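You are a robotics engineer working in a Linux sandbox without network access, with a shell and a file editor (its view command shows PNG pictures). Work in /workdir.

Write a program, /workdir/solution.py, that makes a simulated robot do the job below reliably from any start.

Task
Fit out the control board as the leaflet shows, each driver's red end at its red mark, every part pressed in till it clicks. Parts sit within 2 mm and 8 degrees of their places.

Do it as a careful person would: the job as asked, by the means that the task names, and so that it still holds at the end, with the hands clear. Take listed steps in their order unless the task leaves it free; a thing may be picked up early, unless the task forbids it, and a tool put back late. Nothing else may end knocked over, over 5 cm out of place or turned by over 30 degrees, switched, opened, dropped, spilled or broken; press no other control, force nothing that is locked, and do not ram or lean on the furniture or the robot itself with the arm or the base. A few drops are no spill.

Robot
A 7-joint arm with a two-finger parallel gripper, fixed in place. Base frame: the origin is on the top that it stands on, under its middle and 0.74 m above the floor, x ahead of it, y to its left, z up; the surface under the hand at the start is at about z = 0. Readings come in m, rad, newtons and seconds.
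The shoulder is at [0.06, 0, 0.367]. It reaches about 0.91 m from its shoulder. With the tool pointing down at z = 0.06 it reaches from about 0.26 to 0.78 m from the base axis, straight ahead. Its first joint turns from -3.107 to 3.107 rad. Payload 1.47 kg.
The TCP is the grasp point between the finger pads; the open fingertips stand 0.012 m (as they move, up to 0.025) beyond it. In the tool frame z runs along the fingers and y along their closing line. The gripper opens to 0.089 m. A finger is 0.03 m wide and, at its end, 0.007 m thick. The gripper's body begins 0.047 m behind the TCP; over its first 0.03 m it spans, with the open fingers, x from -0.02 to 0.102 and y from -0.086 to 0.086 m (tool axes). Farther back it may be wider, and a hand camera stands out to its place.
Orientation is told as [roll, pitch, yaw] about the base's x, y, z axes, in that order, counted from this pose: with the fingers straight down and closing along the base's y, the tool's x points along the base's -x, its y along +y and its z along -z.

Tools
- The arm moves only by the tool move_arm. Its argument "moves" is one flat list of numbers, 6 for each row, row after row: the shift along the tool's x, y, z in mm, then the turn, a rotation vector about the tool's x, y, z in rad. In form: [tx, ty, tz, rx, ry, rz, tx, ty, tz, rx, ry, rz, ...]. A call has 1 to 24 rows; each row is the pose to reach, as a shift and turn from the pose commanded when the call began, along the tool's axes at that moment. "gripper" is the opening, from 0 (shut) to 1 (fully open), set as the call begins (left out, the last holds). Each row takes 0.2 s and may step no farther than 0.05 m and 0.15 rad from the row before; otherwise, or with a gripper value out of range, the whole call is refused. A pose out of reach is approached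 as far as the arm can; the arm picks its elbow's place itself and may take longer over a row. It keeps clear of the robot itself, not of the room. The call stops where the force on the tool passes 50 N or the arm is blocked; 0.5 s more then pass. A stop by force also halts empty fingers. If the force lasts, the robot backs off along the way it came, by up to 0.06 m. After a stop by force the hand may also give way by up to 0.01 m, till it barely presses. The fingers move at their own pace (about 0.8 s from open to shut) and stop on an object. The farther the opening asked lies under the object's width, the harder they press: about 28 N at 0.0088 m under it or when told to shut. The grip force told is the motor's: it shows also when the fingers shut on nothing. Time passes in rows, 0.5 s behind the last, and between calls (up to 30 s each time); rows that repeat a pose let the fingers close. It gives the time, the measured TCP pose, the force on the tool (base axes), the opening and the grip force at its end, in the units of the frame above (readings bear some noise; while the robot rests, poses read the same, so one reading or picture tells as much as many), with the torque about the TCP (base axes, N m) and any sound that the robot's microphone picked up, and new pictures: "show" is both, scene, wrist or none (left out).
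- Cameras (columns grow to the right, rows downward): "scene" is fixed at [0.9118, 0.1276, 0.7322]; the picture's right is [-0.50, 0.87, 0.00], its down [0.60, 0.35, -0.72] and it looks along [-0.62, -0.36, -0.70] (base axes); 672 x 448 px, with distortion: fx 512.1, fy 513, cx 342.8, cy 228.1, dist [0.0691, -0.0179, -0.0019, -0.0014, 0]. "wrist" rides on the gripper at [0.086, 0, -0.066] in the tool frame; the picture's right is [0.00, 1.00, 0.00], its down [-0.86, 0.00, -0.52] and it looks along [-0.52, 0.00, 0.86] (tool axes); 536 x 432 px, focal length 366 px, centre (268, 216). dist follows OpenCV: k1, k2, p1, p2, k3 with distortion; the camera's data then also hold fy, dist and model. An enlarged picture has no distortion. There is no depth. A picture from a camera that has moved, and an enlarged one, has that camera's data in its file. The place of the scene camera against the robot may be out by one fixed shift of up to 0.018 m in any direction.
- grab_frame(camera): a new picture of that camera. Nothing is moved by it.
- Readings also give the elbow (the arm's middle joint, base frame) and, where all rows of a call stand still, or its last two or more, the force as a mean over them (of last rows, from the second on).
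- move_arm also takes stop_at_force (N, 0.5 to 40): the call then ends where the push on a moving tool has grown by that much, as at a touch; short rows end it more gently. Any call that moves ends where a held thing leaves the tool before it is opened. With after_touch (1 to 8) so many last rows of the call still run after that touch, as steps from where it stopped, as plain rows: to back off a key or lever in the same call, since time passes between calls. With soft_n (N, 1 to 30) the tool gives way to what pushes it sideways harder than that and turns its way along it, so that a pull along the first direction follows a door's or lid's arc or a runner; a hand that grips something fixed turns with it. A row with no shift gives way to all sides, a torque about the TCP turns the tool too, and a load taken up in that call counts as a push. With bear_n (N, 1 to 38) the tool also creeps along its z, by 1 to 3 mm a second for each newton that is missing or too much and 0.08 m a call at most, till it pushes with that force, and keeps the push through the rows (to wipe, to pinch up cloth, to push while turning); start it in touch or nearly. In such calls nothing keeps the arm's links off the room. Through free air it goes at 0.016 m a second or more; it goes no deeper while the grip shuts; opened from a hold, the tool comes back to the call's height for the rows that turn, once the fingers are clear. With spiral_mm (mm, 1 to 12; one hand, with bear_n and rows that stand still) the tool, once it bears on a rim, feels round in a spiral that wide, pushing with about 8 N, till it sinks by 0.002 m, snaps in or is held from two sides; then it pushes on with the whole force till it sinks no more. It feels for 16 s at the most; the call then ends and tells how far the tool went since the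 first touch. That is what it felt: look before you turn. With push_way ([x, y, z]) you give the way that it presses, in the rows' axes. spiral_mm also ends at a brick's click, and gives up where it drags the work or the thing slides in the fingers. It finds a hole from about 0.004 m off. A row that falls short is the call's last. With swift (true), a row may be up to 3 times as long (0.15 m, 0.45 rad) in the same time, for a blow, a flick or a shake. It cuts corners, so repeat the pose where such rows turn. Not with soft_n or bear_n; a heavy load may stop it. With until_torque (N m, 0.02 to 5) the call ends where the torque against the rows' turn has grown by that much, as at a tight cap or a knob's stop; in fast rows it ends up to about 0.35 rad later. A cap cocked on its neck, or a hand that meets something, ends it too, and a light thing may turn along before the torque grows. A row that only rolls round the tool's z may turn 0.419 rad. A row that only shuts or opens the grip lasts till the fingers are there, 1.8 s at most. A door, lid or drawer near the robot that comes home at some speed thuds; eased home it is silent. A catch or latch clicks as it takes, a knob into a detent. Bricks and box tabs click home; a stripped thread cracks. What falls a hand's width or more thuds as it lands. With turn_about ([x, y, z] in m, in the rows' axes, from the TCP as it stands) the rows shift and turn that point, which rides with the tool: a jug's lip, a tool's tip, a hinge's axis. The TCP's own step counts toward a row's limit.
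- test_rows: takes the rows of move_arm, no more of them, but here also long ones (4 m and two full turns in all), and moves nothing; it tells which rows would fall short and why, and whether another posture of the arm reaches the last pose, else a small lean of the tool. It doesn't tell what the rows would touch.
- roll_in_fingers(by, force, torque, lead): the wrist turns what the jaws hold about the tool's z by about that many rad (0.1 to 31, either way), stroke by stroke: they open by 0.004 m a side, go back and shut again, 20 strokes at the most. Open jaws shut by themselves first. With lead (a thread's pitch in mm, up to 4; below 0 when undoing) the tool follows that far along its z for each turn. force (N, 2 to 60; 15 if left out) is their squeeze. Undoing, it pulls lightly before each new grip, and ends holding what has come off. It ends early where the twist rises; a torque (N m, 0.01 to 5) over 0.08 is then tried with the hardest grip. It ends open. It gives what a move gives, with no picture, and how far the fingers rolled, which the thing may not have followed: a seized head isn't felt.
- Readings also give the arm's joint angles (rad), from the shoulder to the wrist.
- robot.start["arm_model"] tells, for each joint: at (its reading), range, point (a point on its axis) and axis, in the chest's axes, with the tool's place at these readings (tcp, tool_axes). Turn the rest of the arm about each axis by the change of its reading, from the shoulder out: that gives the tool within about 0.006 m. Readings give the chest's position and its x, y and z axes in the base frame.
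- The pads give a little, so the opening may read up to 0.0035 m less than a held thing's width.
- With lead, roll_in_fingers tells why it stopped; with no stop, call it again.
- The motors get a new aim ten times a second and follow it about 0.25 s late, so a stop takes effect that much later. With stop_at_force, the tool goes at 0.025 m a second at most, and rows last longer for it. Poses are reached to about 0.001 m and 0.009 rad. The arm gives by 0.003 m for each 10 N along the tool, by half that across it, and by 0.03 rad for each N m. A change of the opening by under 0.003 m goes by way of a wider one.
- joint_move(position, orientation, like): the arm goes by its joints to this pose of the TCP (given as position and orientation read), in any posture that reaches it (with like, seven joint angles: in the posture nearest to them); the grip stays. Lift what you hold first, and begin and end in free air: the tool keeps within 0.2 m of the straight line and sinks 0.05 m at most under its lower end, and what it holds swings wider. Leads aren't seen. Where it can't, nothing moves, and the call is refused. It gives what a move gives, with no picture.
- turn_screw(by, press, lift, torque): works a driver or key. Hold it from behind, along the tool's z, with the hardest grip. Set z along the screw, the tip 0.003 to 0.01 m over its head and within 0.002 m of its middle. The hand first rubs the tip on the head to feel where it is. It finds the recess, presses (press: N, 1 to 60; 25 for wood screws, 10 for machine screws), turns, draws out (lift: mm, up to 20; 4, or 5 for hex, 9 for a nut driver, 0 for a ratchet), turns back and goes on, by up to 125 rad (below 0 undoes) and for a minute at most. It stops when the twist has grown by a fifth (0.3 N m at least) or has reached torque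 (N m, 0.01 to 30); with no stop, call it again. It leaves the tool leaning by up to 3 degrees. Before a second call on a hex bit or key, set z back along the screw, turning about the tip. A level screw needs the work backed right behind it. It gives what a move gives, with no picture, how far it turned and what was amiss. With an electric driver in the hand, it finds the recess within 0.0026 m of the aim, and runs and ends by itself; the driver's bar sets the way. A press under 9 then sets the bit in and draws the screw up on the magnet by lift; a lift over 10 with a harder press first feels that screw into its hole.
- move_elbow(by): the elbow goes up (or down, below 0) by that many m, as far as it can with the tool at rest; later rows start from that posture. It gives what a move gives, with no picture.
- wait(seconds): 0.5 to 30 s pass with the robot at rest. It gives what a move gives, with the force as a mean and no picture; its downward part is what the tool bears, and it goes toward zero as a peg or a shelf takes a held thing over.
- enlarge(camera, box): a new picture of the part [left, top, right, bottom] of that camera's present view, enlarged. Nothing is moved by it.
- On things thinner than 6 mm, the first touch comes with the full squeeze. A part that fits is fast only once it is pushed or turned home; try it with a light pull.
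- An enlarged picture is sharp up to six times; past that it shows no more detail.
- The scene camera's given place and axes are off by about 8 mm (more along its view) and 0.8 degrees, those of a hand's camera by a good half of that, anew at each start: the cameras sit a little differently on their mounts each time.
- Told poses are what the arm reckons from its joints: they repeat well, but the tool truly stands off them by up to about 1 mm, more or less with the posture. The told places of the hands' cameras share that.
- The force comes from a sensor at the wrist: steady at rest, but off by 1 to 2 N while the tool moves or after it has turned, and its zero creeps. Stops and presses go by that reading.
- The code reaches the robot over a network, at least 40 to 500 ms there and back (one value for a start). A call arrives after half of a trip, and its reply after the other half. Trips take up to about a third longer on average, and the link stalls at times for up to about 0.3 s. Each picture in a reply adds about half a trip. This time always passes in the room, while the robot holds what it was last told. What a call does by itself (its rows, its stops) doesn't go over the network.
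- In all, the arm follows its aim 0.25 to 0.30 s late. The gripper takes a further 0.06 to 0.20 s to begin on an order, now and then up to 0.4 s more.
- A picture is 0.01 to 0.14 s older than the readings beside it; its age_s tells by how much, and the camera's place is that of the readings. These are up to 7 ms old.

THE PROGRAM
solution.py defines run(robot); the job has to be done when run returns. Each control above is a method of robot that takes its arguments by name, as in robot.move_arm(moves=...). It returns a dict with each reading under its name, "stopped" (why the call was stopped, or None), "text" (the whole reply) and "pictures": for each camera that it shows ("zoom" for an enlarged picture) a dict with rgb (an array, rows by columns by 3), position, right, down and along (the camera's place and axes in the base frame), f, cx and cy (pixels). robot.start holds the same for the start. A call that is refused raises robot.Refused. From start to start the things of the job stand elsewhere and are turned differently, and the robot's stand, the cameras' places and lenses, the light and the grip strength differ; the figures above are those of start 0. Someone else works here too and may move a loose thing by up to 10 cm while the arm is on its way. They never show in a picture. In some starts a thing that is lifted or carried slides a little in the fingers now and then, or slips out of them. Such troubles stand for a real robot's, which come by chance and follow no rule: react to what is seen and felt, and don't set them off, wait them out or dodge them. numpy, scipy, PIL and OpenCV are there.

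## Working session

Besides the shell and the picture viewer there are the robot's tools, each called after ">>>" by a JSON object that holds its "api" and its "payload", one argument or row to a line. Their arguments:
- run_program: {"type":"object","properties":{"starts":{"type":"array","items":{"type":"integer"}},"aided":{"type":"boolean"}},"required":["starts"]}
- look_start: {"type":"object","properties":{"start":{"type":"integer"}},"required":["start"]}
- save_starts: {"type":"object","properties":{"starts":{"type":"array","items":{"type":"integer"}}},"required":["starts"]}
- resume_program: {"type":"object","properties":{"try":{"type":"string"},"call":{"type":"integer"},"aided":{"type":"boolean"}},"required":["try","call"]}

Start 0 reads:
time_s: 0.0
position: [0.2765, -0.2506, 0.2893]
orientation: [0.0, 0.0, 0.0]
ft_force: [0.0, 0.0, 0.0]
wrist_torque: [0.0, 0.0, 0.0]
gripper_width: 0.0889
gripper_force: 0.0
joint angles: [-0.963, -0.435, 0.099, 2.571, 0.051, 1.004, 2.243]
elbow: [0.021, 0.066, 0.655]
chest position: [0.0001, -0.0001, 0.3671]
chest axes: [[1.0, -0.0002, 0.0], [0.0002, 1.0, 0.0], [0.0, 0.0, 1.0]]
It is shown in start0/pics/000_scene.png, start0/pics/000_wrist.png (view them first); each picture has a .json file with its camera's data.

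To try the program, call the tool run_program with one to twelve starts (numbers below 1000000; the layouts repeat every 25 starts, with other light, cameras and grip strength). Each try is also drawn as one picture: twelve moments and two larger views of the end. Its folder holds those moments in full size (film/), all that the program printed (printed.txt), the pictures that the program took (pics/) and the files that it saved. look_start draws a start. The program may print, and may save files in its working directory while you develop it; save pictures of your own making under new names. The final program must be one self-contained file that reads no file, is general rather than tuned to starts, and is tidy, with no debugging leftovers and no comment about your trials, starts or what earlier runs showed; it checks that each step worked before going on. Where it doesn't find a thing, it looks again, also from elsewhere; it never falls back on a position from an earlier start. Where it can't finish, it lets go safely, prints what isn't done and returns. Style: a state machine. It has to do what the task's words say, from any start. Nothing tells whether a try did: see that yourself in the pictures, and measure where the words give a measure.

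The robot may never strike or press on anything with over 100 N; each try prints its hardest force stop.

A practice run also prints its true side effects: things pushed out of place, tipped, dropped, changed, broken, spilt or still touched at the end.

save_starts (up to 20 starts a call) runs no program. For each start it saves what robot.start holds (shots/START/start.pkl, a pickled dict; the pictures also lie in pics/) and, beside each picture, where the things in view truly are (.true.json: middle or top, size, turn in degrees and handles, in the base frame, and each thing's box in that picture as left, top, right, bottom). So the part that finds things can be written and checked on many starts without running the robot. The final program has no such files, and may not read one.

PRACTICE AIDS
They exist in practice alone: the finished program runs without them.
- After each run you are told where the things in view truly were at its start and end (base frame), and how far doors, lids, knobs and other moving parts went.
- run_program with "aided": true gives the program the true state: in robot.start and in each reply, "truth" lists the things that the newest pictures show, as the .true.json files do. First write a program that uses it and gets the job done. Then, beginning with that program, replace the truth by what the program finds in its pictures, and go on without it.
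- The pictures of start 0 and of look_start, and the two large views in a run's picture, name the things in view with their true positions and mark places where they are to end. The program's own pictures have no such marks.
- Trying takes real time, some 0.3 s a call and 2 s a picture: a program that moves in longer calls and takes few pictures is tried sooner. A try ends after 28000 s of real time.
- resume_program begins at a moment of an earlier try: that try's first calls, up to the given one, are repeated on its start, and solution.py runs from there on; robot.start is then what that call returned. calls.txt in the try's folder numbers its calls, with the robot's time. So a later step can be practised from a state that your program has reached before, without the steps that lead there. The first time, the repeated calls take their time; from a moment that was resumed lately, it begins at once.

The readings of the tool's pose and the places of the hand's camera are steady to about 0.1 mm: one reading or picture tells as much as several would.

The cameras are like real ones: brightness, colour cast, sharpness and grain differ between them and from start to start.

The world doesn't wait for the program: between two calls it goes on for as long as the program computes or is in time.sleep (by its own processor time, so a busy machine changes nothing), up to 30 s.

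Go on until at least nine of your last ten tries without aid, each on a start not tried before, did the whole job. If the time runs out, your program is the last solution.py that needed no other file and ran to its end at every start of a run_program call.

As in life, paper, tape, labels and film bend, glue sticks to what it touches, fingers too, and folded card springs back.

```bash
cd /workdir; ls -laR . | head -50; cat start0/pics/*.json; nproc; free -g; python3 -c "import cv2, scipy, numpy; print(cv2.__version__, scipy.__version__, numpy.__version__)"
```

```text
.:
total 16
drwxr-xr-x  4 agent agent 4096 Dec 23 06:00 .
drwxr-xr-x 22 root  root  4096 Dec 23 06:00 ..
drwxr-xr-x  2 agent agent 4096 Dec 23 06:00 pics
drwxr-xr-x  3 agent agent 4096 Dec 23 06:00 start0

./pics:
total 8
drwxr-xr-x 2 agent agent 4096 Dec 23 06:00 .
drwxr-xr-x 4 agent agent 4096 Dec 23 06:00 ..

./start0:
total 12
drwxr-xr-x 3 agent agent 4096 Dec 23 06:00 .
drwxr-xr-x 4 agent agent 4096 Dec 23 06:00 ..
drwxr-xr-x 2 agent agent 4096 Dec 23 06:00 pics

./start0/pics:
total 704
drwxr-xr-x 2 agent agent   4096 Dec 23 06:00 .
drwxr-xr-x 3 agent agent   4096 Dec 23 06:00 ..
-rw-r--r-- 1 agent agent    278 Jan  1  1970 000_scene.json
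-rw-r--r-- 1 agent agent 415456 Jan  1  1970 000_scene.png
-rw-r--r-- 1 agent agent    198 Jan  1  1970 000_wrist.json
-rw-r--r-- 1 agent agent 284973 Jan  1  1970 000_wrist.png
{"position": [0.9118, 0.1276, 0.7322], "right": [-0.4962, 0.8682, 0.0], "down": [0.6038, 0.3451, -0.7186], "along": [-0.6239, -0.3566, -0.6954], "f": 512.1, "cx": 342.8, "cy": 228.1, "fy": 513.0, "dist": [0.0691, -0.0179, -0.0019, -0.0014, 0], "model": "radial", "age_s": 0.026}{"position": [0.1905, -0.2498, 0.3541], "right": [0.0035, 1.0, -0.0008], "down": [0.8565, -0.0026, 0.5161], "along": [0.5161, -0.0024, -0.8565], "f": 365.5, "cx": 268.0, "cy": 216.0, "age_s": 0.028}2
               total        used        free      shared  buff/cache   available
Mem:               3           0           3           0           0           3
Swap:              0           0           0
4.12.0 1.16.1 2.3.5
```

View /workdir/start0/pics/000_scene.png

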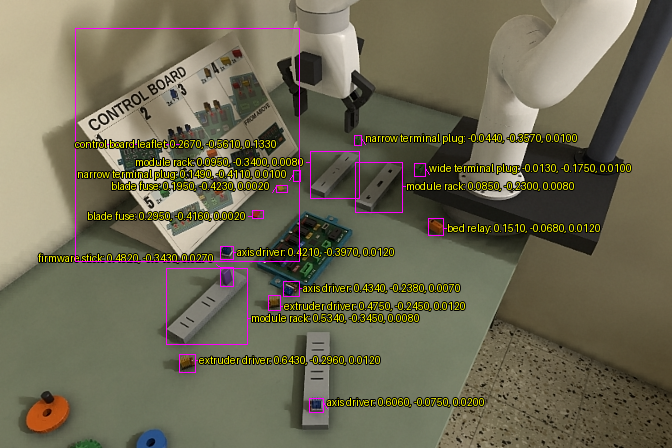

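View /workdir/start0/pics/000_wrist.png

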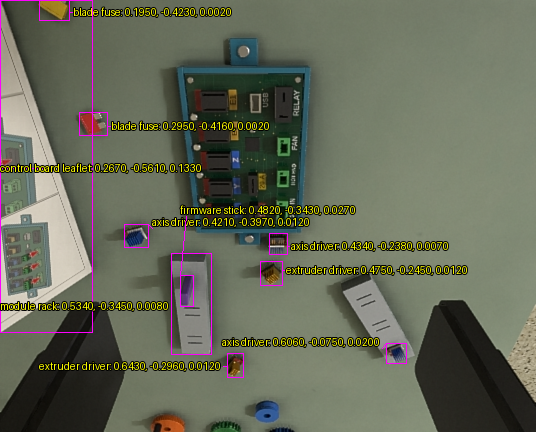

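>>> {"api": "save_starts", "payload": {
  "starts": [0,1,2,3,4,5,6,7,8,9,10,11,12,13,14,15,16,17,18,19]
}}

```text
shots/0: start.pkl, pics/000_scene.true.json, pics/000_wrist.true.json
shots/1: start.pkl, pics/000_scene.true.json, pics/000_wrist.true.json
shots/2: start.pkl, pics/000_scene.true.json, pics/000_wrist.true.json
shots/3: start.pkl, pics/000_scene.true.json, pics/000_wrist.true.json
shots/4: start.pkl, pics/000_scene.true.json, pics/000_wrist.true.json
shots/5: start.pkl, pics/000_scene.true.json, pics/000_wrist.true.json
shots/6: start.pkl, pics/000_scene.true.json, pics/000_wrist.true.json
shots/7: start.pkl, pics/000_scene.true.json, pics/000_wrist.true.json
shots/8: start.pkl, pics/000_scene.true.json, pics/000_wrist.true.json
shots/9: start.pkl, pics/000_scene.true.json, pics/000_wrist.true.json
shots/10: start.pkl, pics/000_scene.true.json, pics/000_wrist.true.json
shots/11: start.pkl, pics/000_scene.true.json, pics/000_wrist.true.json
shots/12: start.pkl, pics/000_scene.true.json, pics/000_wrist.true.json
shots/13: start.pkl, pics/000_scene.true.json, pics/000_wrist.true.json
shots/14: start.pkl, pics/000_scene.true.json, pics/000_wrist.true.json
shots/15: start.pkl, pics/000_scene.true.json, pics/000_wrist.true.json
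shots/16: start.pkl, pics/000_scene.true.json, pics/000_wrist.true.json
shots/17: start.pkl, pics/000_scene.true.json, pics/000_wrist.true.json
shots/18: start.pkl, pics/000_scene.true.json, pics/000_wrist.true.json
shots/19: start.pkl, pics/000_scene.true.json, pics/000_wrist.true.json
```

>>> {"api": "look_start", "payload": {
  "start": 1
}}

```text
time_s: 0.0
position: [0.3329, 0.2976, 0.2936]
orientation: [0.0, 0.0, 0.0]
ft_force: [0.0, 0.0, 0.0]
wrist_torque: [0.0, 0.0, 0.0]
gripper_width: 0.0888
gripper_force: 0.1
joint angles: [0.728, -0.18, 0.098, 2.334, 0.021, 0.988, -2.33]
elbow: [0.056, 0.003, 0.6649]
chest position: [-0.0001, 0.0, 0.3671]
chest axes: [[1.0, -0.0002, 0.0], [0.0002, 1.0, 0.0], [0.0, 0.0, 1.0]]
pictures: runs/002_start1/pics/000_scene.png, runs/002_start1/pics/000_wrist.png
```

```bash
cd /workdir; cat shots/0/pics/000_scene.true.json; echo; cat shots/0/pics/000_wrist.true.json; echo; ls shots/0/pics; python3 -c "
import pickle
s=pickle.load(open('shots/0/start.pkl','rb'))
for k,v in s.items():
    if k=='pictures':
        for c,p in v.items(): print(c,{a:(b if a!='rgb' else b.shape) for a,b in p.items()})
    else: print(k,':',v)
"
```

```text
{"time_s": 0.0, "things": [{"name": "axis driver", "centre": [0.606, -0.075, 0.02], "size": [0.015, 0.02, 0.023], "yaw": -150.0, "tilt": 0, "foot_top_z": [0.009, 0.032], "box": [309, 398, 323, 412]}, {"name": "extruder driver", "centre": [0.475, -0.245, 0.012], "size": [0.015, 0.02, 0.023], "yaw": -141.0, "tilt": 0, "foot_top_z": [0.0, 0.023], "box": [268, 295, 280, 310]}, {"name": "axis driver", "centre": [0.434, -0.238, 0.007], "size": [0.015, 0.02, 0.023], "yaw": -180.0, "tilt": 99, "foot_top_z": [-0.002, 0.017], "box": [283, 281, 299, 296]}, {"name": "extruder driver", "centre": [0.643, -0.296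, 0.012], "size": [0.015, 0.02, 0.023], "yaw": 54.0, "tilt": 0, "foot_top_z": [0.0, 0.023], "box": [179, 354, 195, 372]}, {"name": "axis driver", "centre": [0.421, -0.397, 0.012], "size": [0.015, 0.02, 0.023], "yaw": -165.0, "tilt": 0, "foot_top_z": [0.0, 0.023], "box": [220, 246, 233, 259]}, {"name": "firmware stick", "centre": [0.482, -0.343, 0.027], "size": [0.018, 0.009, 0.044], "yaw": 178.0, "tilt": 0, "foot_top_z": [0.005, 0.049], "box": [220, 267, 233, 286]}, {"name": "narrow terminal plug", "centre": [0.149, -0.411, 0.01], "size": [0.013, 0.015, 0.02], "yaw": -42.0, "tilt": 0, "foot_top_z": [0.0, 0.02], "box": [293, 170, 300, 181]}, {"name": "wide terminal plug", "centre": [-0.013, -0.175, 0.01], "size": [0.023, 0.015, 0.02], "yaw": -4.0, "tilt": 0, "foot_top_z": [0.0, 0.02], "box": [414, 163, 425, 176]}, {"name": "narrow terminal plug", "centre": [-0.044, -0.357, 0.01], "size": [0.013, 0.015, 0.02], "yaw": 16.0, "tilt": 0, "foot_top_z": [0.0, 0.02], "box": [354, 135, 361, 145]}, {"name": "blade fuse", "centre": [0.195, -0.423, 0.002], "size": [0.019, 0.005, 0.019], "yaw": 57.0, "tilt": 87, "foot_top_z": [-0.001, 0.005], "box": [276, 185, 287, 192]}, {"name": "bed relay", "centre": [0.151, -0.068, 0.012], "size": [0.029, 0.013, 0.023], "yaw": -105.0, "tilt": 0, "foot_top_z": [0.0, 0.023], "box": [428, 218, 443, 235]}, {"name": "blade fuse", "centre": [0.295, -0.416, 0.002], "size": [0.019, 0.005, 0.019], "yaw": 15.0, "tilt": 87, "foot_top_z": [-0.001, 0.005], "box": [252, 210, 263, 218]}, {"name": "module rack", "centre": [0.085, -0.23, 0.008], "size": [0.16, 0.038, 0.015], "yaw": 180.0, "tilt": 0, "foot_top_z": [0.0, 0.015], "box": [355, 162, 402, 212]}, {"name": "module rack", "centre": [0.095, -0.34, 0.008], "size": [0.16, 0.038, 0.015], "yaw": 180.0, "tilt":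 0, "foot_top_z": [0.0, 0.015], "box": [310, 151, 359, 198]}, {"name": "control board leaflet", "centre": [0.267, -0.561, 0.133], "size": [0.42, 0.193, 0.265], "yaw": -179.0, "tilt": 0, "foot_top_z": [0.0, 0.265], "box": [75, 28, 299, 261]}, {"name": "module rack", "centre": [0.534, -0.345, 0.008], "size": [0.16, 0.038, 0.015], "yaw": 178.0, "tilt": 0, "foot_top_z": [0.0, 0.015], "box": [166, 268, 247, 344]}]}
{"time_s": 0.0, "things": [{"name": "axis driver", "centre": [0.606, -0.075, 0.02], "size": [0.015, 0.02, 0.023], "yaw": -150.0, "tilt": 0, "foot_top_z": [0.009, 0.032], "box": [386, 343, 406, 363]}, {"name": "extruder driver", "centre": [0.475, -0.245, 0.012], "size": [0.015, 0.02, 0.023], "yaw": -141.0, "tilt": 0, "foot_top_z": [0.0, 0.023], "box": [260, 261, 282, 285]}, {"name": "axis driver", "centre": [0.434, -0.238, 0.007], "size": [0.015, 0.02, 0.023], "yaw": -180.0, "tilt": 99, "foot_top_z": [-0.002, 0.017], "box": [269, 233, 287, 254]}, {"name": "extruder driver", "centre": [0.643, -0.296, 0.012], "size": [0.015, 0.02, 0.023], "yaw": 54.0, "tilt": 0, "foot_top_z": [0.0, 0.023], "box": [227, 353, 243, 377]}, {"name": "axis driver", "centre": [0.421, -0.397, 0.012], "size": [0.015, 0.02, 0.023], "yaw": -165.0, "tilt": 0, "foot_top_z": [0.0, 0.023], "box": [124, 224, 148, 247]}, {"name": "firmware stick", "centre": [0.482, -0.343, 0.027], "size": [0.018, 0.009, 0.044], "yaw": 178.0, "tilt": 0, "foot_top_z": [0.005, 0.049], "box": [180, 275, 193, 306]}, {"name": "narrow terminal plug", "centre": [0.149, -0.411, 0.01], "size": [0.013, 0.015, 0.02], "yaw": -42.0, "tilt": 0, "foot_top_z": [0.0, 0.02]}, {"name": "wide terminal plug", "centre": [-0.013, -0.175, 0.01], "size": [0.023, 0.015, 0.02], "yaw": -4.0, "tilt": 0, "foot_top_z": [0.0, 0.02]}, {"name": "narrow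 terminal plug", "centre": [-0.044, -0.357, 0.01], "size": [0.013, 0.015, 0.02], "yaw": 16.0, "tilt": 0, "foot_top_z": [0.0, 0.02]}, {"name": "blade fuse", "centre": [0.195, -0.423, 0.002], "size": [0.019, 0.005, 0.019], "yaw": 57.0, "tilt": 87, "foot_top_z": [-0.001, 0.005], "box": [39, 0, 69, 20]}, {"name": "bed relay", "centre": [0.151, -0.068, 0.012], "size": [0.029, 0.013, 0.023], "yaw": -105.0, "tilt": 0, "foot_top_z": [0.0, 0.023]}, {"name": "blade fuse", "centre": [0.295, -0.416, 0.002], "size": [0.019, 0.005, 0.019], "yaw": 15.0, "tilt": 87, "foot_top_z": [-0.001, 0.005], "box": [79, 112, 107, 135]}, {"name": "module rack", "centre": [0.085, -0.23, 0.008], "size": [0.16, 0.038, 0.015], "yaw": 180.0, "tilt": 0, "foot_top_z": [0.0, 0.015]}, {"name": "module rack", "centre": [0.095, -0.34, 0.008], "size": [0.16, 0.038, 0.015], "yaw": 180.0, "tilt": 0, "foot_top_z": [0.0, 0.015]}, {"name": "control board leaflet", "centre": [0.267, -0.561, 0.133], "size": [0.42, 0.193, 0.265], "yaw": -179.0, "tilt": 0, "foot_top_z": [0.0, 0.265], "box": [0, 0, 92, 332]}, {"name": "module rack", "centre": [0.534, -0.345, 0.008], "size": [0.16, 0.038, 0.015], "yaw": 178.0, "tilt": 0, "foot_top_z": [0.0, 0.015], "box": [171, 253, 211, 354]}]}
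000_scene.json
000_scene.png
000_scene.true.json
000_wrist.json
000_wrist.png
000_wrist.true.json
stopped : None
text : time_s: 0.0
position: [0.2765, -0.2506, 0.2893]
orientation: [0.0, 0.0, 0.0]
ft_force: [0.0, 0.0, 0.0]
wrist_torque: [0.0, 0.0, 0.0]
gripper_width: 0.0889
gripper_force: 0.0
joint angles: [-0.963, -0.435, 0.099, 2.571, 0.051, 1.004, 2.243]
elbow: [0.021, 0.066, 0.655]
chest position: [0.0001, -0.0001, 0.3671]
chest axes: [[1.0, -0.0002, 0.0], [0.0002, 1.0, 0.0], [0.0, 0.0, 1.0]]
time_s : 0.0
position : [0.2765, -0.2506, 0.2893]
orientation : [0.0, 0.0, 0.0]
ft_force : [0.0, 0.0, 0.0]
wrist_torque : [0.0, 0.0, 0.0]
gripper_width : 0.0889
gripper_force : 0.0
joint angles : [-0.963, -0.435, 0.099, 2.571, 0.051, 1.004, 2.243]
elbow : [0.021, 0.066, 0.655]
chest position : [0.0001, -0.0001, 0.3671]
chest axes : [[1.0, -0.0002, 0.0], [0.0002, 1.0, 0.0], [0.0, 0.0, 1.0]]
scene {'position': array([0.9118, 0.1276, 0.7322]), 'right': array([-0.4962,  0.8682,  0.    ]), 'down': array([ 0.6038,  0.3451, -0.7186]), 'along': array([-0.6239, -0.3566, -0.6954]), 'f': 512.1, 'cx': 342.8, 'cy': 228.1, 'fy': 513.0, 'dist': array([ 0.0691, -0.0179, -0.0019, -0.0014,  0.    ]), 'model': 'radial', 'age_s': 0.026, 'rgb': (448, 672, 3)}
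wrist {'position': array([ 0.1905, -0.2498,  0.3541]), 'right': array([ 3.5e-03,  1.0e+00, -8.0e-04]), 'down': array([ 0.8565, -0.0026,  0.5161]), 'along': array([ 0.5161, -0.0024, -0.8565]), 'f': 365.5, 'cx': 268.0, 'cy': 216.0, 'age_s': 0.028, 'rgb': (432, 536, 3)}
arm_model : {'at': [-0.96342, -0.43529, 0.10018, 2.57139, 0.05009, 1.00391, 2.2424], 'range': [[-3.05433, 3.05433], [-2.02458, 2.05949], [-3.05433, 3.05433], [-0.05236, 3.15905], [-3.05433, 3.05433], [-1.65806, 3.10669], [-3.05433, 3.05433]], 'point': [[0.06, 0.0, 0.0], [0.06, 0.0, 0.0], [-0.0105, 0.1015, 0.2657], [0.0208, 0.0656, 0.2877], [0.2295, -0.1908, 0.1692], [0.2295, -0.1908, 0.1692], [0.2768, -0.2503, 0.0722]], 'axis': [[0.0, 0.0, 1.0], [0.8211, 0.5707, 0.0], [-0.2407, 0.3463, 0.9067], [0.7653, 0.6423, -0.0421], [0.5248, -0.6606, -0.5368], [0.783, 0.622, 0.0002], [0.0003, -0.0001, -1.0]], 'slides': [False, False, False, False, False, False, False], 'tcp': [0.2768, -0.2503, -0.0776], 'tool_axes': [[-1.0, 0.0003, -0.0003], [0.0003, 1.0, -0.0001], [0.0003, -0.0001, -1.0]]}
```

View /workdir/runs/002_start1/pics/000_scene.png

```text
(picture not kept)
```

View /workdir/runs/002_start1/pics/000_wrist.png

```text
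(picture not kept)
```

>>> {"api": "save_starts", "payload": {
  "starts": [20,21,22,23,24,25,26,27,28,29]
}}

```text
shots/20: start.pkl, pics/000_scene.true.json, pics/000_wrist.true.json
shots/21: start.pkl, pics/000_scene.true.json, pics/000_wrist.true.json
shots/22: start.pkl, pics/000_scene.true.json, pics/000_wrist.true.json
shots/23: start.pkl, pics/000_scene.true.json, pics/000_wrist.true.json
shots/24: start.pkl, pics/000_scene.true.json, pics/000_wrist.true.json
shots/25: start.pkl, pics/000_scene.true.json, pics/000_wrist.true.json
shots/26: start.pkl, pics/000_scene.true.json, pics/000_wrist.true.json
shots/27: start.pkl, pics/000_scene.true.json, pics/000_wrist.true.json
shots/28: start.pkl, pics/000_scene.true.json, pics/000_wrist.true.json
shots/29: start.pkl, pics/000_scene.true.json, pics/000_wrist.true.json
```

```bash
cd /workdir; mkdir -p tmp; cat > tmp/mont.py <<'E'
import pickle, numpy as np, cv2, json
for cam in ['scene','wrist']:
  for g in range(3):
    ims=[]
    for s in range(g*9,g*9+9):
        st=pickle.load(open(f'shots/{s}/start.pkl','rb'))
        im=st['pictures'][cam]['rgb'][:,:,::-1].copy()
        cv2.putText(im,str(s),(5,25),0,1,(0,0,255),2)
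        ims.append(im)
    cv2.imwrite(f'tmp/m_{cam}{g}.png',np.vstack([np.hstack(ims[i:i+3]) for i in (0,3,6)]))
for s in range(30):
    st=pickle.load(open(f'shots/{s}/start.pkl','rb'))
    T={}
    for cam in ['scene','wrist']:
        for t in json.load(open(f'shots/{s}/pics/000_{cam}.true.json'))['things']:
            T[(t['name'],tuple(t['centre']))]=t
    print('== start',s,st['position'],st['orientation'],'scene',st['pictures']['scene']['position'], st['pictures']['wrist']['f'])
    for k in sorted(T):
        t=T[k]; c=t['centre']
        print('   %-22s %7.3f %7.3f %6.3f r=%.2f yaw %5d tilt %3d %s'%(t['name'],*c,np.hypot(c[0],c[1]),t['yaw'],t['tilt'],t['size']))
E
python3 tmp/mont.py > tmp/all.txt; head -150 tmp/all.txt
```

```text
== start 0 [0.2765, -0.2506, 0.2893] [0.0, 0.0, 0.0] scene [0.9118 0.1276 0.7322] 365.5
   axis driver              0.421  -0.397  0.012 r=0.58 yaw  -165 tilt   0 [0.015, 0.02, 0.023]
   axis driver              0.434  -0.238  0.007 r=0.49 yaw  -180 tilt  99 [0.015, 0.02, 0.023]
   axis driver              0.606  -0.075  0.020 r=0.61 yaw  -150 tilt   0 [0.015, 0.02, 0.023]
   bed relay                0.151  -0.068  0.012 r=0.17 yaw  -105 tilt   0 [0.029, 0.013, 0.023]
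   blade fuse               0.195  -0.423  0.002 r=0.47 yaw    57 tilt  87 [0.019, 0.005, 0.019]
   blade fuse               0.295  -0.416  0.002 r=0.51 yaw    15 tilt  87 [0.019, 0.005, 0.019]
   control board leaflet    0.267  -0.561  0.133 r=0.62 yaw  -179 tilt   0 [0.42, 0.193, 0.265]
   extruder driver          0.475  -0.245  0.012 r=0.53 yaw  -141 tilt   0 [0.015, 0.02, 0.023]
   extruder driver          0.643  -0.296  0.012 r=0.71 yaw    54 tilt   0 [0.015, 0.02, 0.023]
   firmware stick           0.482  -0.343  0.027 r=0.59 yaw   178 tilt   0 [0.018, 0.009, 0.044]
   module rack              0.085  -0.230  0.008 r=0.25 yaw   180 tilt   0 [0.16, 0.038, 0.015]
   module rack              0.095  -0.340  0.008 r=0.35 yaw   180 tilt   0 [0.16, 0.038, 0.015]
   module rack              0.534  -0.345  0.008 r=0.64 yaw   178 tilt   0 [0.16, 0.038, 0.015]
   narrow terminal plug    -0.044  -0.357  0.010 r=0.36 yaw    16 tilt   0 [0.013, 0.015, 0.02]
   narrow terminal plug     0.149  -0.411  0.010 r=0.44 yaw   -42 tilt   0 [0.013, 0.015, 0.02]
   wide terminal plug      -0.013  -0.175  0.010 r=0.18 yaw    -4 tilt   0 [0.023, 0.015, 0.02]
== start 1 [0.3329, 0.2976, 0.2936] [0.0, 0.0, 0.0] scene [ 0.1442 -0.2864  1.0019] 365.5
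   axis driver              0.224   0.296  0.020 r=0.37 yaw   -46 tilt   0 [0.015, 0.02, 0.023]
   axis driver              0.347   0.219  0.012 r=0.41 yaw   -26 tilt   0 [0.015, 0.02, 0.023]
   bed relay                0.449   0.042  0.012 r=0.45 yaw   -94 tilt   0 [0.029, 0.013, 0.023]
   blade fuse               0.572   0.058  0.002 r=0.57 yaw    65 tilt  87 [0.019, 0.005, 0.019]
   blade fuse               0.648  -0.122  0.002 r=0.66 yaw  -155 tilt  87 [0.019, 0.005, 0.019]
   control board leaflet    0.477   0.329  0.133 r=0.58 yaw   -43 tilt   0 [0.42, 0.193, 0.265]
   extruder driver          0.161   0.275  0.012 r=0.32 yaw   -88 tilt   0 [0.015, 0.02, 0.023]
   extruder driver          0.287   0.325  0.012 r=0.43 yaw  -148 tilt   0 [0.015, 0.02, 0.023]
   firmware stick           0.260   0.258  0.027 r=0.37 yaw   -46 tilt   0 [0.018, 0.009, 0.044]
   module rack              0.110   0.216  0.008 r=0.24 yaw   -45 tilt   0 [0.16, 0.038, 0.015]
   module rack              0.224   0.296  0.008 r=0.37 yaw   -46 tilt   0 [0.16, 0.038, 0.015]
   narrow terminal plug     0.294  -0.093  0.010 r=0.31 yaw  -119 tilt   0 [0.013, 0.015, 0.02]
   narrow terminal plug     0.633  -0.072  0.010 r=0.64 yaw   -16 tilt   0 [0.013, 0.015, 0.02]
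   wide terminal plug       0.340  -0.067  0.010 r=0.35 yaw    80 tilt   0 [0.023, 0.015, 0.02]
== start 2 [0.4432, -0.0045, 0.2904] [0.0, 0.0, -0.002] scene [0.0645 0.4797 0.54  ] 365.5
   axis driver              0.253   0.045  0.012 r=0.26 yaw   -65 tilt   0 [0.015, 0.02, 0.023]
   axis driver              0.276  -0.152  0.012 r=0.32 yaw   129 tilt   0 [0.015, 0.02, 0.023]
   axis driver              0.284  -0.049  0.012 r=0.29 yaw   -29 tilt   0 [0.015, 0.02, 0.023]
   bed relay                0.348  -0.283  0.012 r=0.45 yaw   125 tilt   0 [0.029, 0.013, 0.023]
   blade fuse               0.495  -0.265  0.009 r=0.56 yaw    50 tilt 180 [0.019, 0.005, 0.019]
   control board leaflet    0.678  -0.011  0.133 r=0.68 yaw   -46 tilt   0 [0.42, 0.193, 0.265]
   extruder driver          0.215  -0.222  0.012 r=0.31 yaw   120 tilt   0 [0.015, 0.02, 0.023]
   extruder driver          0.299   0.118  0.012 r=0.32 yaw  -145 tilt   0 [0.015, 0.02, 0.023]
   firmware stick           0.414  -0.030  0.027 r=0.42 yaw   -27 tilt   0 [0.018, 0.009, 0.044]
   module rack              0.216  -0.032  0.008 r=0.22 yaw   -45 tilt   0 [0.16, 0.038, 0.015]
   module rack              0.368  -0.006  0.008 r=0.37 yaw   -27 tilt   0 [0.16, 0.038, 0.015]
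   module rack              0.633  -0.294  0.008 r=0.70 yaw   -45 tilt   0 [0.16, 0.038, 0.015]
   narrow terminal plug     0.538  -0.095  0.010 r=0.55 yaw   -95 tilt   0 [0.013, 0.015, 0.02]
   narrow terminal plug     0.754  -0.289  0.010 r=0.81 yaw   160 tilt   0 [0.013, 0.015, 0.02]
== start 3 [0.0928, 0.4449, 0.33] [0.0, 0.0, 0.0] scene [-0.3132  1.04    0.8707] 365.5
   axis driver              0.277   0.585  0.012 r=0.65 yaw   168 tilt   0 [0.015, 0.02, 0.023]
   axis driver              0.313   0.370  0.012 r=0.48 yaw    64 tilt   0 [0.015, 0.02, 0.023]
   axis driver              0.422   0.361  0.012 r=0.56 yaw   164 tilt   0 [0.015, 0.02, 0.023]
   bed relay                0.407   0.151  0.012 r=0.43 yaw   -93 tilt   0 [0.029, 0.013, 0.023]
   blade fuse               0.232   0.324  0.008 r=0.40 yaw  -166 tilt 132 [0.019, 0.005, 0.019]
   blade fuse               0.240  -0.138  0.002 r=0.28 yaw    33 tilt  87 [0.019, 0.005, 0.019]
   extruder driver          0.170   0.327  0.012 r=0.37 yaw    16 tilt   0 [0.015, 0.02, 0.023]
   extruder driver          0.488   0.524  0.012 r=0.72 yaw   -80 tilt   0 [0.015, 0.02, 0.023]
   firmware stick           0.370   0.371  0.027 r=0.52 yaw   -94 tilt   0 [0.018, 0.009, 0.044]
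   module rack              0.230   0.475  0.008 r=0.53 yaw   -90 tilt   0 [0.16, 0.038, 0.015]
   module rack              0.373   0.423  0.008 r=0.56 yaw   -94 tilt   0 [0.16, 0.038, 0.015]
   narrow terminal plug     0.331  -0.133  0.010 r=0.36 yaw    80 tilt   0 [0.013, 0.015, 0.02]
   narrow terminal plug     0.422   0.292  0.010 r=0.51 yaw    71 tilt   0 [0.013, 0.015, 0.02]
   output pulley            0.250   0.665  0.007 r=0.71 yaw   -90 tilt   0 [0.038, 0.038, 0.014]
   wide terminal plug       0.439   0.046  0.010 r=0.44 yaw    44 tilt   0 [0.023, 0.015, 0.02]
== start 4 [0.452, 0.2844, 0.3083] [0.0, 0.0, 0.002] scene [0.5274 0.8945 0.7137] 365.5
   axis driver              0.406   0.259  0.012 r=0.48 yaw   106 tilt   0 [0.015, 0.02, 0.023]
   axis driver              0.419   0.396  0.012 r=0.58 yaw  -138 tilt   0 [0.015, 0.02, 0.023]
   axis driver              0.459   0.269  0.012 r=0.53 yaw   -72 tilt   0 [0.015, 0.02, 0.023]
   bed relay                0.285  -0.255  0.012 r=0.38 yaw  -100 tilt   0 [0.029, 0.013, 0.023]
   blade fuse               0.310   0.112  0.002 r=0.33 yaw   177 tilt  87 [0.019, 0.005, 0.019]
   control board leaflet    0.647  -0.031  0.133 r=0.65 yaw  -128 tilt   0 [0.42, 0.193, 0.265]
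   extruder driver          0.517   0.320  0.012 r=0.61 yaw     6 tilt   0 [0.015, 0.02, 0.023]
   extruder driver          0.740   0.345  0.012 r=0.82 yaw  -170 tilt   0 [0.015, 0.02, 0.023]
   firmware stick           0.567   0.156  0.027 r=0.59 yaw  -147 tilt   0 [0.018, 0.009, 0.044]
   module rack              0.569   0.315  0.008 r=0.65 yaw  -135 tilt   0 [0.16, 0.038, 0.015]
   module rack              0.610   0.185  0.008 r=0.64 yaw  -147 tilt   0 [0.16, 0.038, 0.015]
   narrow terminal plug     0.135  -0.182  0.010 r=0.23 yaw  -142 tilt   0 [0.013, 0.015, 0.02]
   narrow terminal plug     0.497   0.042  0.010 r=0.50 yaw  -177 tilt   0 [0.013, 0.015, 0.02]
   output pulley            0.718   0.435  0.007 r=0.84 yaw  -135 tilt   0 [0.038, 0.038, 0.014]
   wide terminal plug       0.314   0.047  0.008 r=0.32 yaw    94 tilt  90 [0.023, 0.015, 0.02]
== start 5 [0.0258, -0.4307, 0.299] [0.0, 0.0, 0.0] scene [-0.329   0.1482  0.6386] 365.5
   axis driver              0.204  -0.313  0.013 r=0.37 yaw  -113 tilt 173 [0.015, 0.02, 0.023]
   axis driver              0.230  -0.128  0.012 r=0.26 yaw    88 tilt   0 [0.015, 0.02, 0.023]
   axis driver              0.370  -0.255  0.012 r=0.45 yaw   179 tilt   0 [0.015, 0.02, 0.023]
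   bed relay                0.240  -0.655  0.012 r=0.70 yaw   -61 tilt   0 [0.029, 0.013, 0.023]
   blade fuse               0.004  -0.570  0.002 r=0.57 yaw   161 tilt  87 [0.019, 0.005, 0.019]
   blade fuse               0.105  -0.447  0.002 r=0.46 yaw  -130 tilt  87 [0.019, 0.005, 0.019]
   extruder driver          0.124  -0.196  0.012 r=0.23 yaw    95 tilt   0 [0.015, 0.02, 0.023]
   extruder driver          0.412  -0.221  0.012 r=0.47 yaw   -89 tilt   0 [0.015, 0.02, 0.023]
   firmware stick           0.290  -0.287  0.027 r=0.41 yaw   -90 tilt   0 [0.018, 0.009, 0.044]
   module rack              0.180  -0.715  0.008 r=0.74 yaw   -90 tilt   0 [0.16, 0.038, 0.015]
   module rack              0.180  -0.225  0.008 r=0.29 yaw   -90 tilt   0 [0.16, 0.038, 0.015]
   module rack              0.290  -0.235  0.008 r=0.37 yaw   -90 tilt   0 [0.16, 0.038, 0.015]
   narrow terminal plug     0.060  -0.568  0.010 r=0.57 yaw  -137 tilt   0 [0.013, 0.015, 0.02]
   narrow terminal plug     0.148  -0.505  0.010 r=0.53 yaw   117 tilt   0 [0.013, 0.015, 0.02]
   wide terminal plug       0.231  -0.770  0.010 r=0.80 yaw    49 tilt   0 [0.023, 0.015, 0.02]
== start 6 [0.4838, 0.2258, 0.2635] [-0.002, 0.002, 0.0] scene [0.2436 0.8753 0.6128] 365.5
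   axis driver              0.491   0.134  0.012 r=0.51 yaw   106 tilt   0 [0.015, 0.02, 0.023]
   axis driver              0.491   0.323  0.012 r=0.59 yaw   137 tilt   0 [0.015, 0.02, 0.023]
   axis driver              0.528   0.097  0.012 r=0.54 yaw    46 tilt   0 [0.015, 0.02, 0.023]
   bed relay                0.137  -0.280  0.012 r=0.31 yaw    68 tilt   0 [0.029, 0.013, 0.023]
   blade fuse               0.175   0.096  0.002 r=0.20 yaw  -142 tilt  87 [0.019, 0.005, 0.019]
   blade fuse               0.257  -0.325  0.002 r=0.41 yaw  -144 tilt  87 [0.019, 0.005, 0.019]
   double gear              0.739   0.357  0.012 r=0.82 yaw  -135 tilt   0 [0.052, 0.052, 0.024]
   extruder driver          0.547   0.227  0.012 r=0.59 yaw   -14 tilt   0 [0.015, 0.02, 0.023]
   extruder driver          0.720   0.175  0.012 r=0.74 yaw    33 tilt   0 [0.015, 0.02, 0.023]
   firmware stick           0.565   0.149  0.027 r=0.58 yaw  -136 tilt   0 [0.018, 0.009, 0.044]
   module rack              0.498   0.244  0.008 r=0.55 yaw  -135 tilt   0 [0.16, 0.038, 0.015]
   module rack              0.602   0.185  0.008 r=0.63 yaw  -136 tilt   0 [0.16, 0.038, 0.015]
   narrow terminal plug     0.255   0.080  0.007 r=0.27 yaw   -29 tilt  90 [0.013, 0.015, 0.02]
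   narrow terminal plug     0.398  -0.052  0.010 r=0.40 yaw   -44 tilt   0 [0.013, 0.015, 0.02]
   output pulley            0.647   0.364  0.007 r=0.74 yaw  -135 tilt   0 [0.038, 0.038, 0.014]
   wide terminal plug       0.187  -0.156  0.010 r=0.24 yaw  -156 tilt   0 [0.023, 0.015, 0.02]
== start 7 [0.4607, 0.2697, 0.3002] [0.0, -0.002, 0.0] scene [0.0483 0.3444 0.9883] 365.5
   axis driver              0.067   0.401  0.012 r=0.41 yaw  -126 tilt   0 [0.015, 0.02, 0.023]
   axis driver              0.254   0.616  0.020 r=0.67 yaw   -93 tilt   0 [0.015, 0.02, 0.023]
   axis driver              0.500   0.589  0.012 r=0.77 yaw   130 tilt   0 [0.015, 0.02, 0.023]
   bed relay                0.123   0.311  0.012 r=0.33 yaw   -92 tilt   0 [0.029, 0.013, 0.023]
   blade fuse               0.288   0.110  0.002 r=0.31 yaw    87 tilt  87 [0.019, 0.005, 0.019]
   blade fuse               0.419   0.275  0.002 r=0.50 yaw  -167 tilt  87 [0.019, 0.005, 0.019]
   control board leaflet    0.572   0.333  0.133 r=0.66 yaw   -91 tilt   0 [0.42, 0.193, 0.265]
   extruder driver          0.061   0.531  0.012 r=0.53 yaw  -118 tilt   0 [0.015, 0.02, 0.023]
   extruder driver          0.444   0.602  0.012 r=0.75 yaw   179 tilt   0 [0.015, 0.02, 0.023]
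   firmware stick           0.340   0.513  0.027 r=0.62 yaw   -90 tilt   0 [0.018, 0.009, 0.044]
   module rack              0.230   0.085  0.008 r=0.25 yaw   -90 tilt   0 [0.16, 0.038, 0.015]
   module rack              0.340   0.095  0.008 r=0.35 yaw   -90 tilt   0 [0.16, 0.038, 0.015]
   module rack              0.340   0.565  0.008 r=0.66 yaw   -90 tilt   0 [0.16, 0.038, 0.015]
   narrow terminal plug     0.193   0.435  0.010 r=0.48 yaw  -133 tilt   0 [0.013, 0.015, 0.02]
   narrow terminal plug     0.227   0.198  0.010 r=0.30 yaw   133 tilt   0 [0.013, 0.015, 0.02]
   wide terminal plug       0.439   0.319  0.010 r=0.54 yaw   147 tilt   0 [0.023, 0.015, 0.02]
== start 8 [0.3177, 0.3942, 0.3466] [0.0, 0.0, 0.002] scene [-0.097   0.6065  0.7934] 365.5
   axis driver              0.323   0.416  0.012 r=0.53 yaw    63 tilt   0 [0.015, 0.02, 0.023]
   axis driver              0.401   0.492  0.012 r=0.63 yaw  -105 tilt   0 [0.015, 0.02, 0.023]
   axis driver              0.415   0.368  0.020 r=0.55 yaw   -90 tilt   0 [0.015, 0.02, 0.023]
   bed relay                0.433   0.201  0.012 r=0.48 yaw   103 tilt   0 [0.029, 0.013, 0.023]
   blade fuse               0.419   0.246  0.002 r=0.49 yaw   -24 tilt  87 [0.019, 0.005, 0.019]
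   blade fuse               0.431  -0.030  0.002 r=0.43 yaw   -38 tilt  87 [0.019, 0.005, 0.019]
   control board leaflet    0.565   0.259  0.133 r=0.62 yaw   -91 tilt   0 [0.42, 0.193, 0.265]
   extruder driver          0.314   0.452  0.012 r=0.55 yaw   104 tilt   0 [0.015, 0.02, 0.023]
   extruder driver          0.357   0.465  0.012 r=0.59 yaw    89 tilt   0 [0.015, 0.02, 0.023]
   firmware stick           0.415   0.316  0.027 r=0.52 yaw   -90 tilt   0 [0.018, 0.009, 0.044]
   module rack              0.230   0.475  0.008 r=0.53 yaw   -90 tilt   0 [0.16, 0.038, 0.015]
   module rack              0.415   0.368  0.008 r=0.55 yaw   -90 tilt   0 [0.16, 0.038, 0.015]
   narrow terminal plug     0.433   0.083  0.010 r=0.44 yaw   104 tilt   0 [0.013, 0.015, 0.02]
   output pulley            0.250   0.665  0.007 r=0.71 yaw   -90 tilt   0 [0.038, 0.038, 0.014]
   wide terminal plug       0.204  -0.134  0.010 r=0.24 yaw    57 tilt   0 [0.023, 0.015, 0.02]
== start 9 [0.2919, 0.4036, 0.3159] [0.0, 0.0, 0.0] scene [0.239  0.181  1.0685] 365.5
   axis driver              0.435   0.246  0.010 r=0.50 yaw   -28 tilt  97 [0.015, 0.02, 0.023]
   axis driver              0.605   0.372  0.012 r=0.71 yaw  -149 tilt   0 [0.015, 0.02, 0.023]
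   axis driver              0.625   0.140  0.012 r=0.64 yaw  -157 tilt   0 [0.015, 0.02, 0.023]
   bed relay                0.227  -0.283  0.012 r=0.36 yaw   -55 tilt   0 [0.029, 0.013, 0.023]
```

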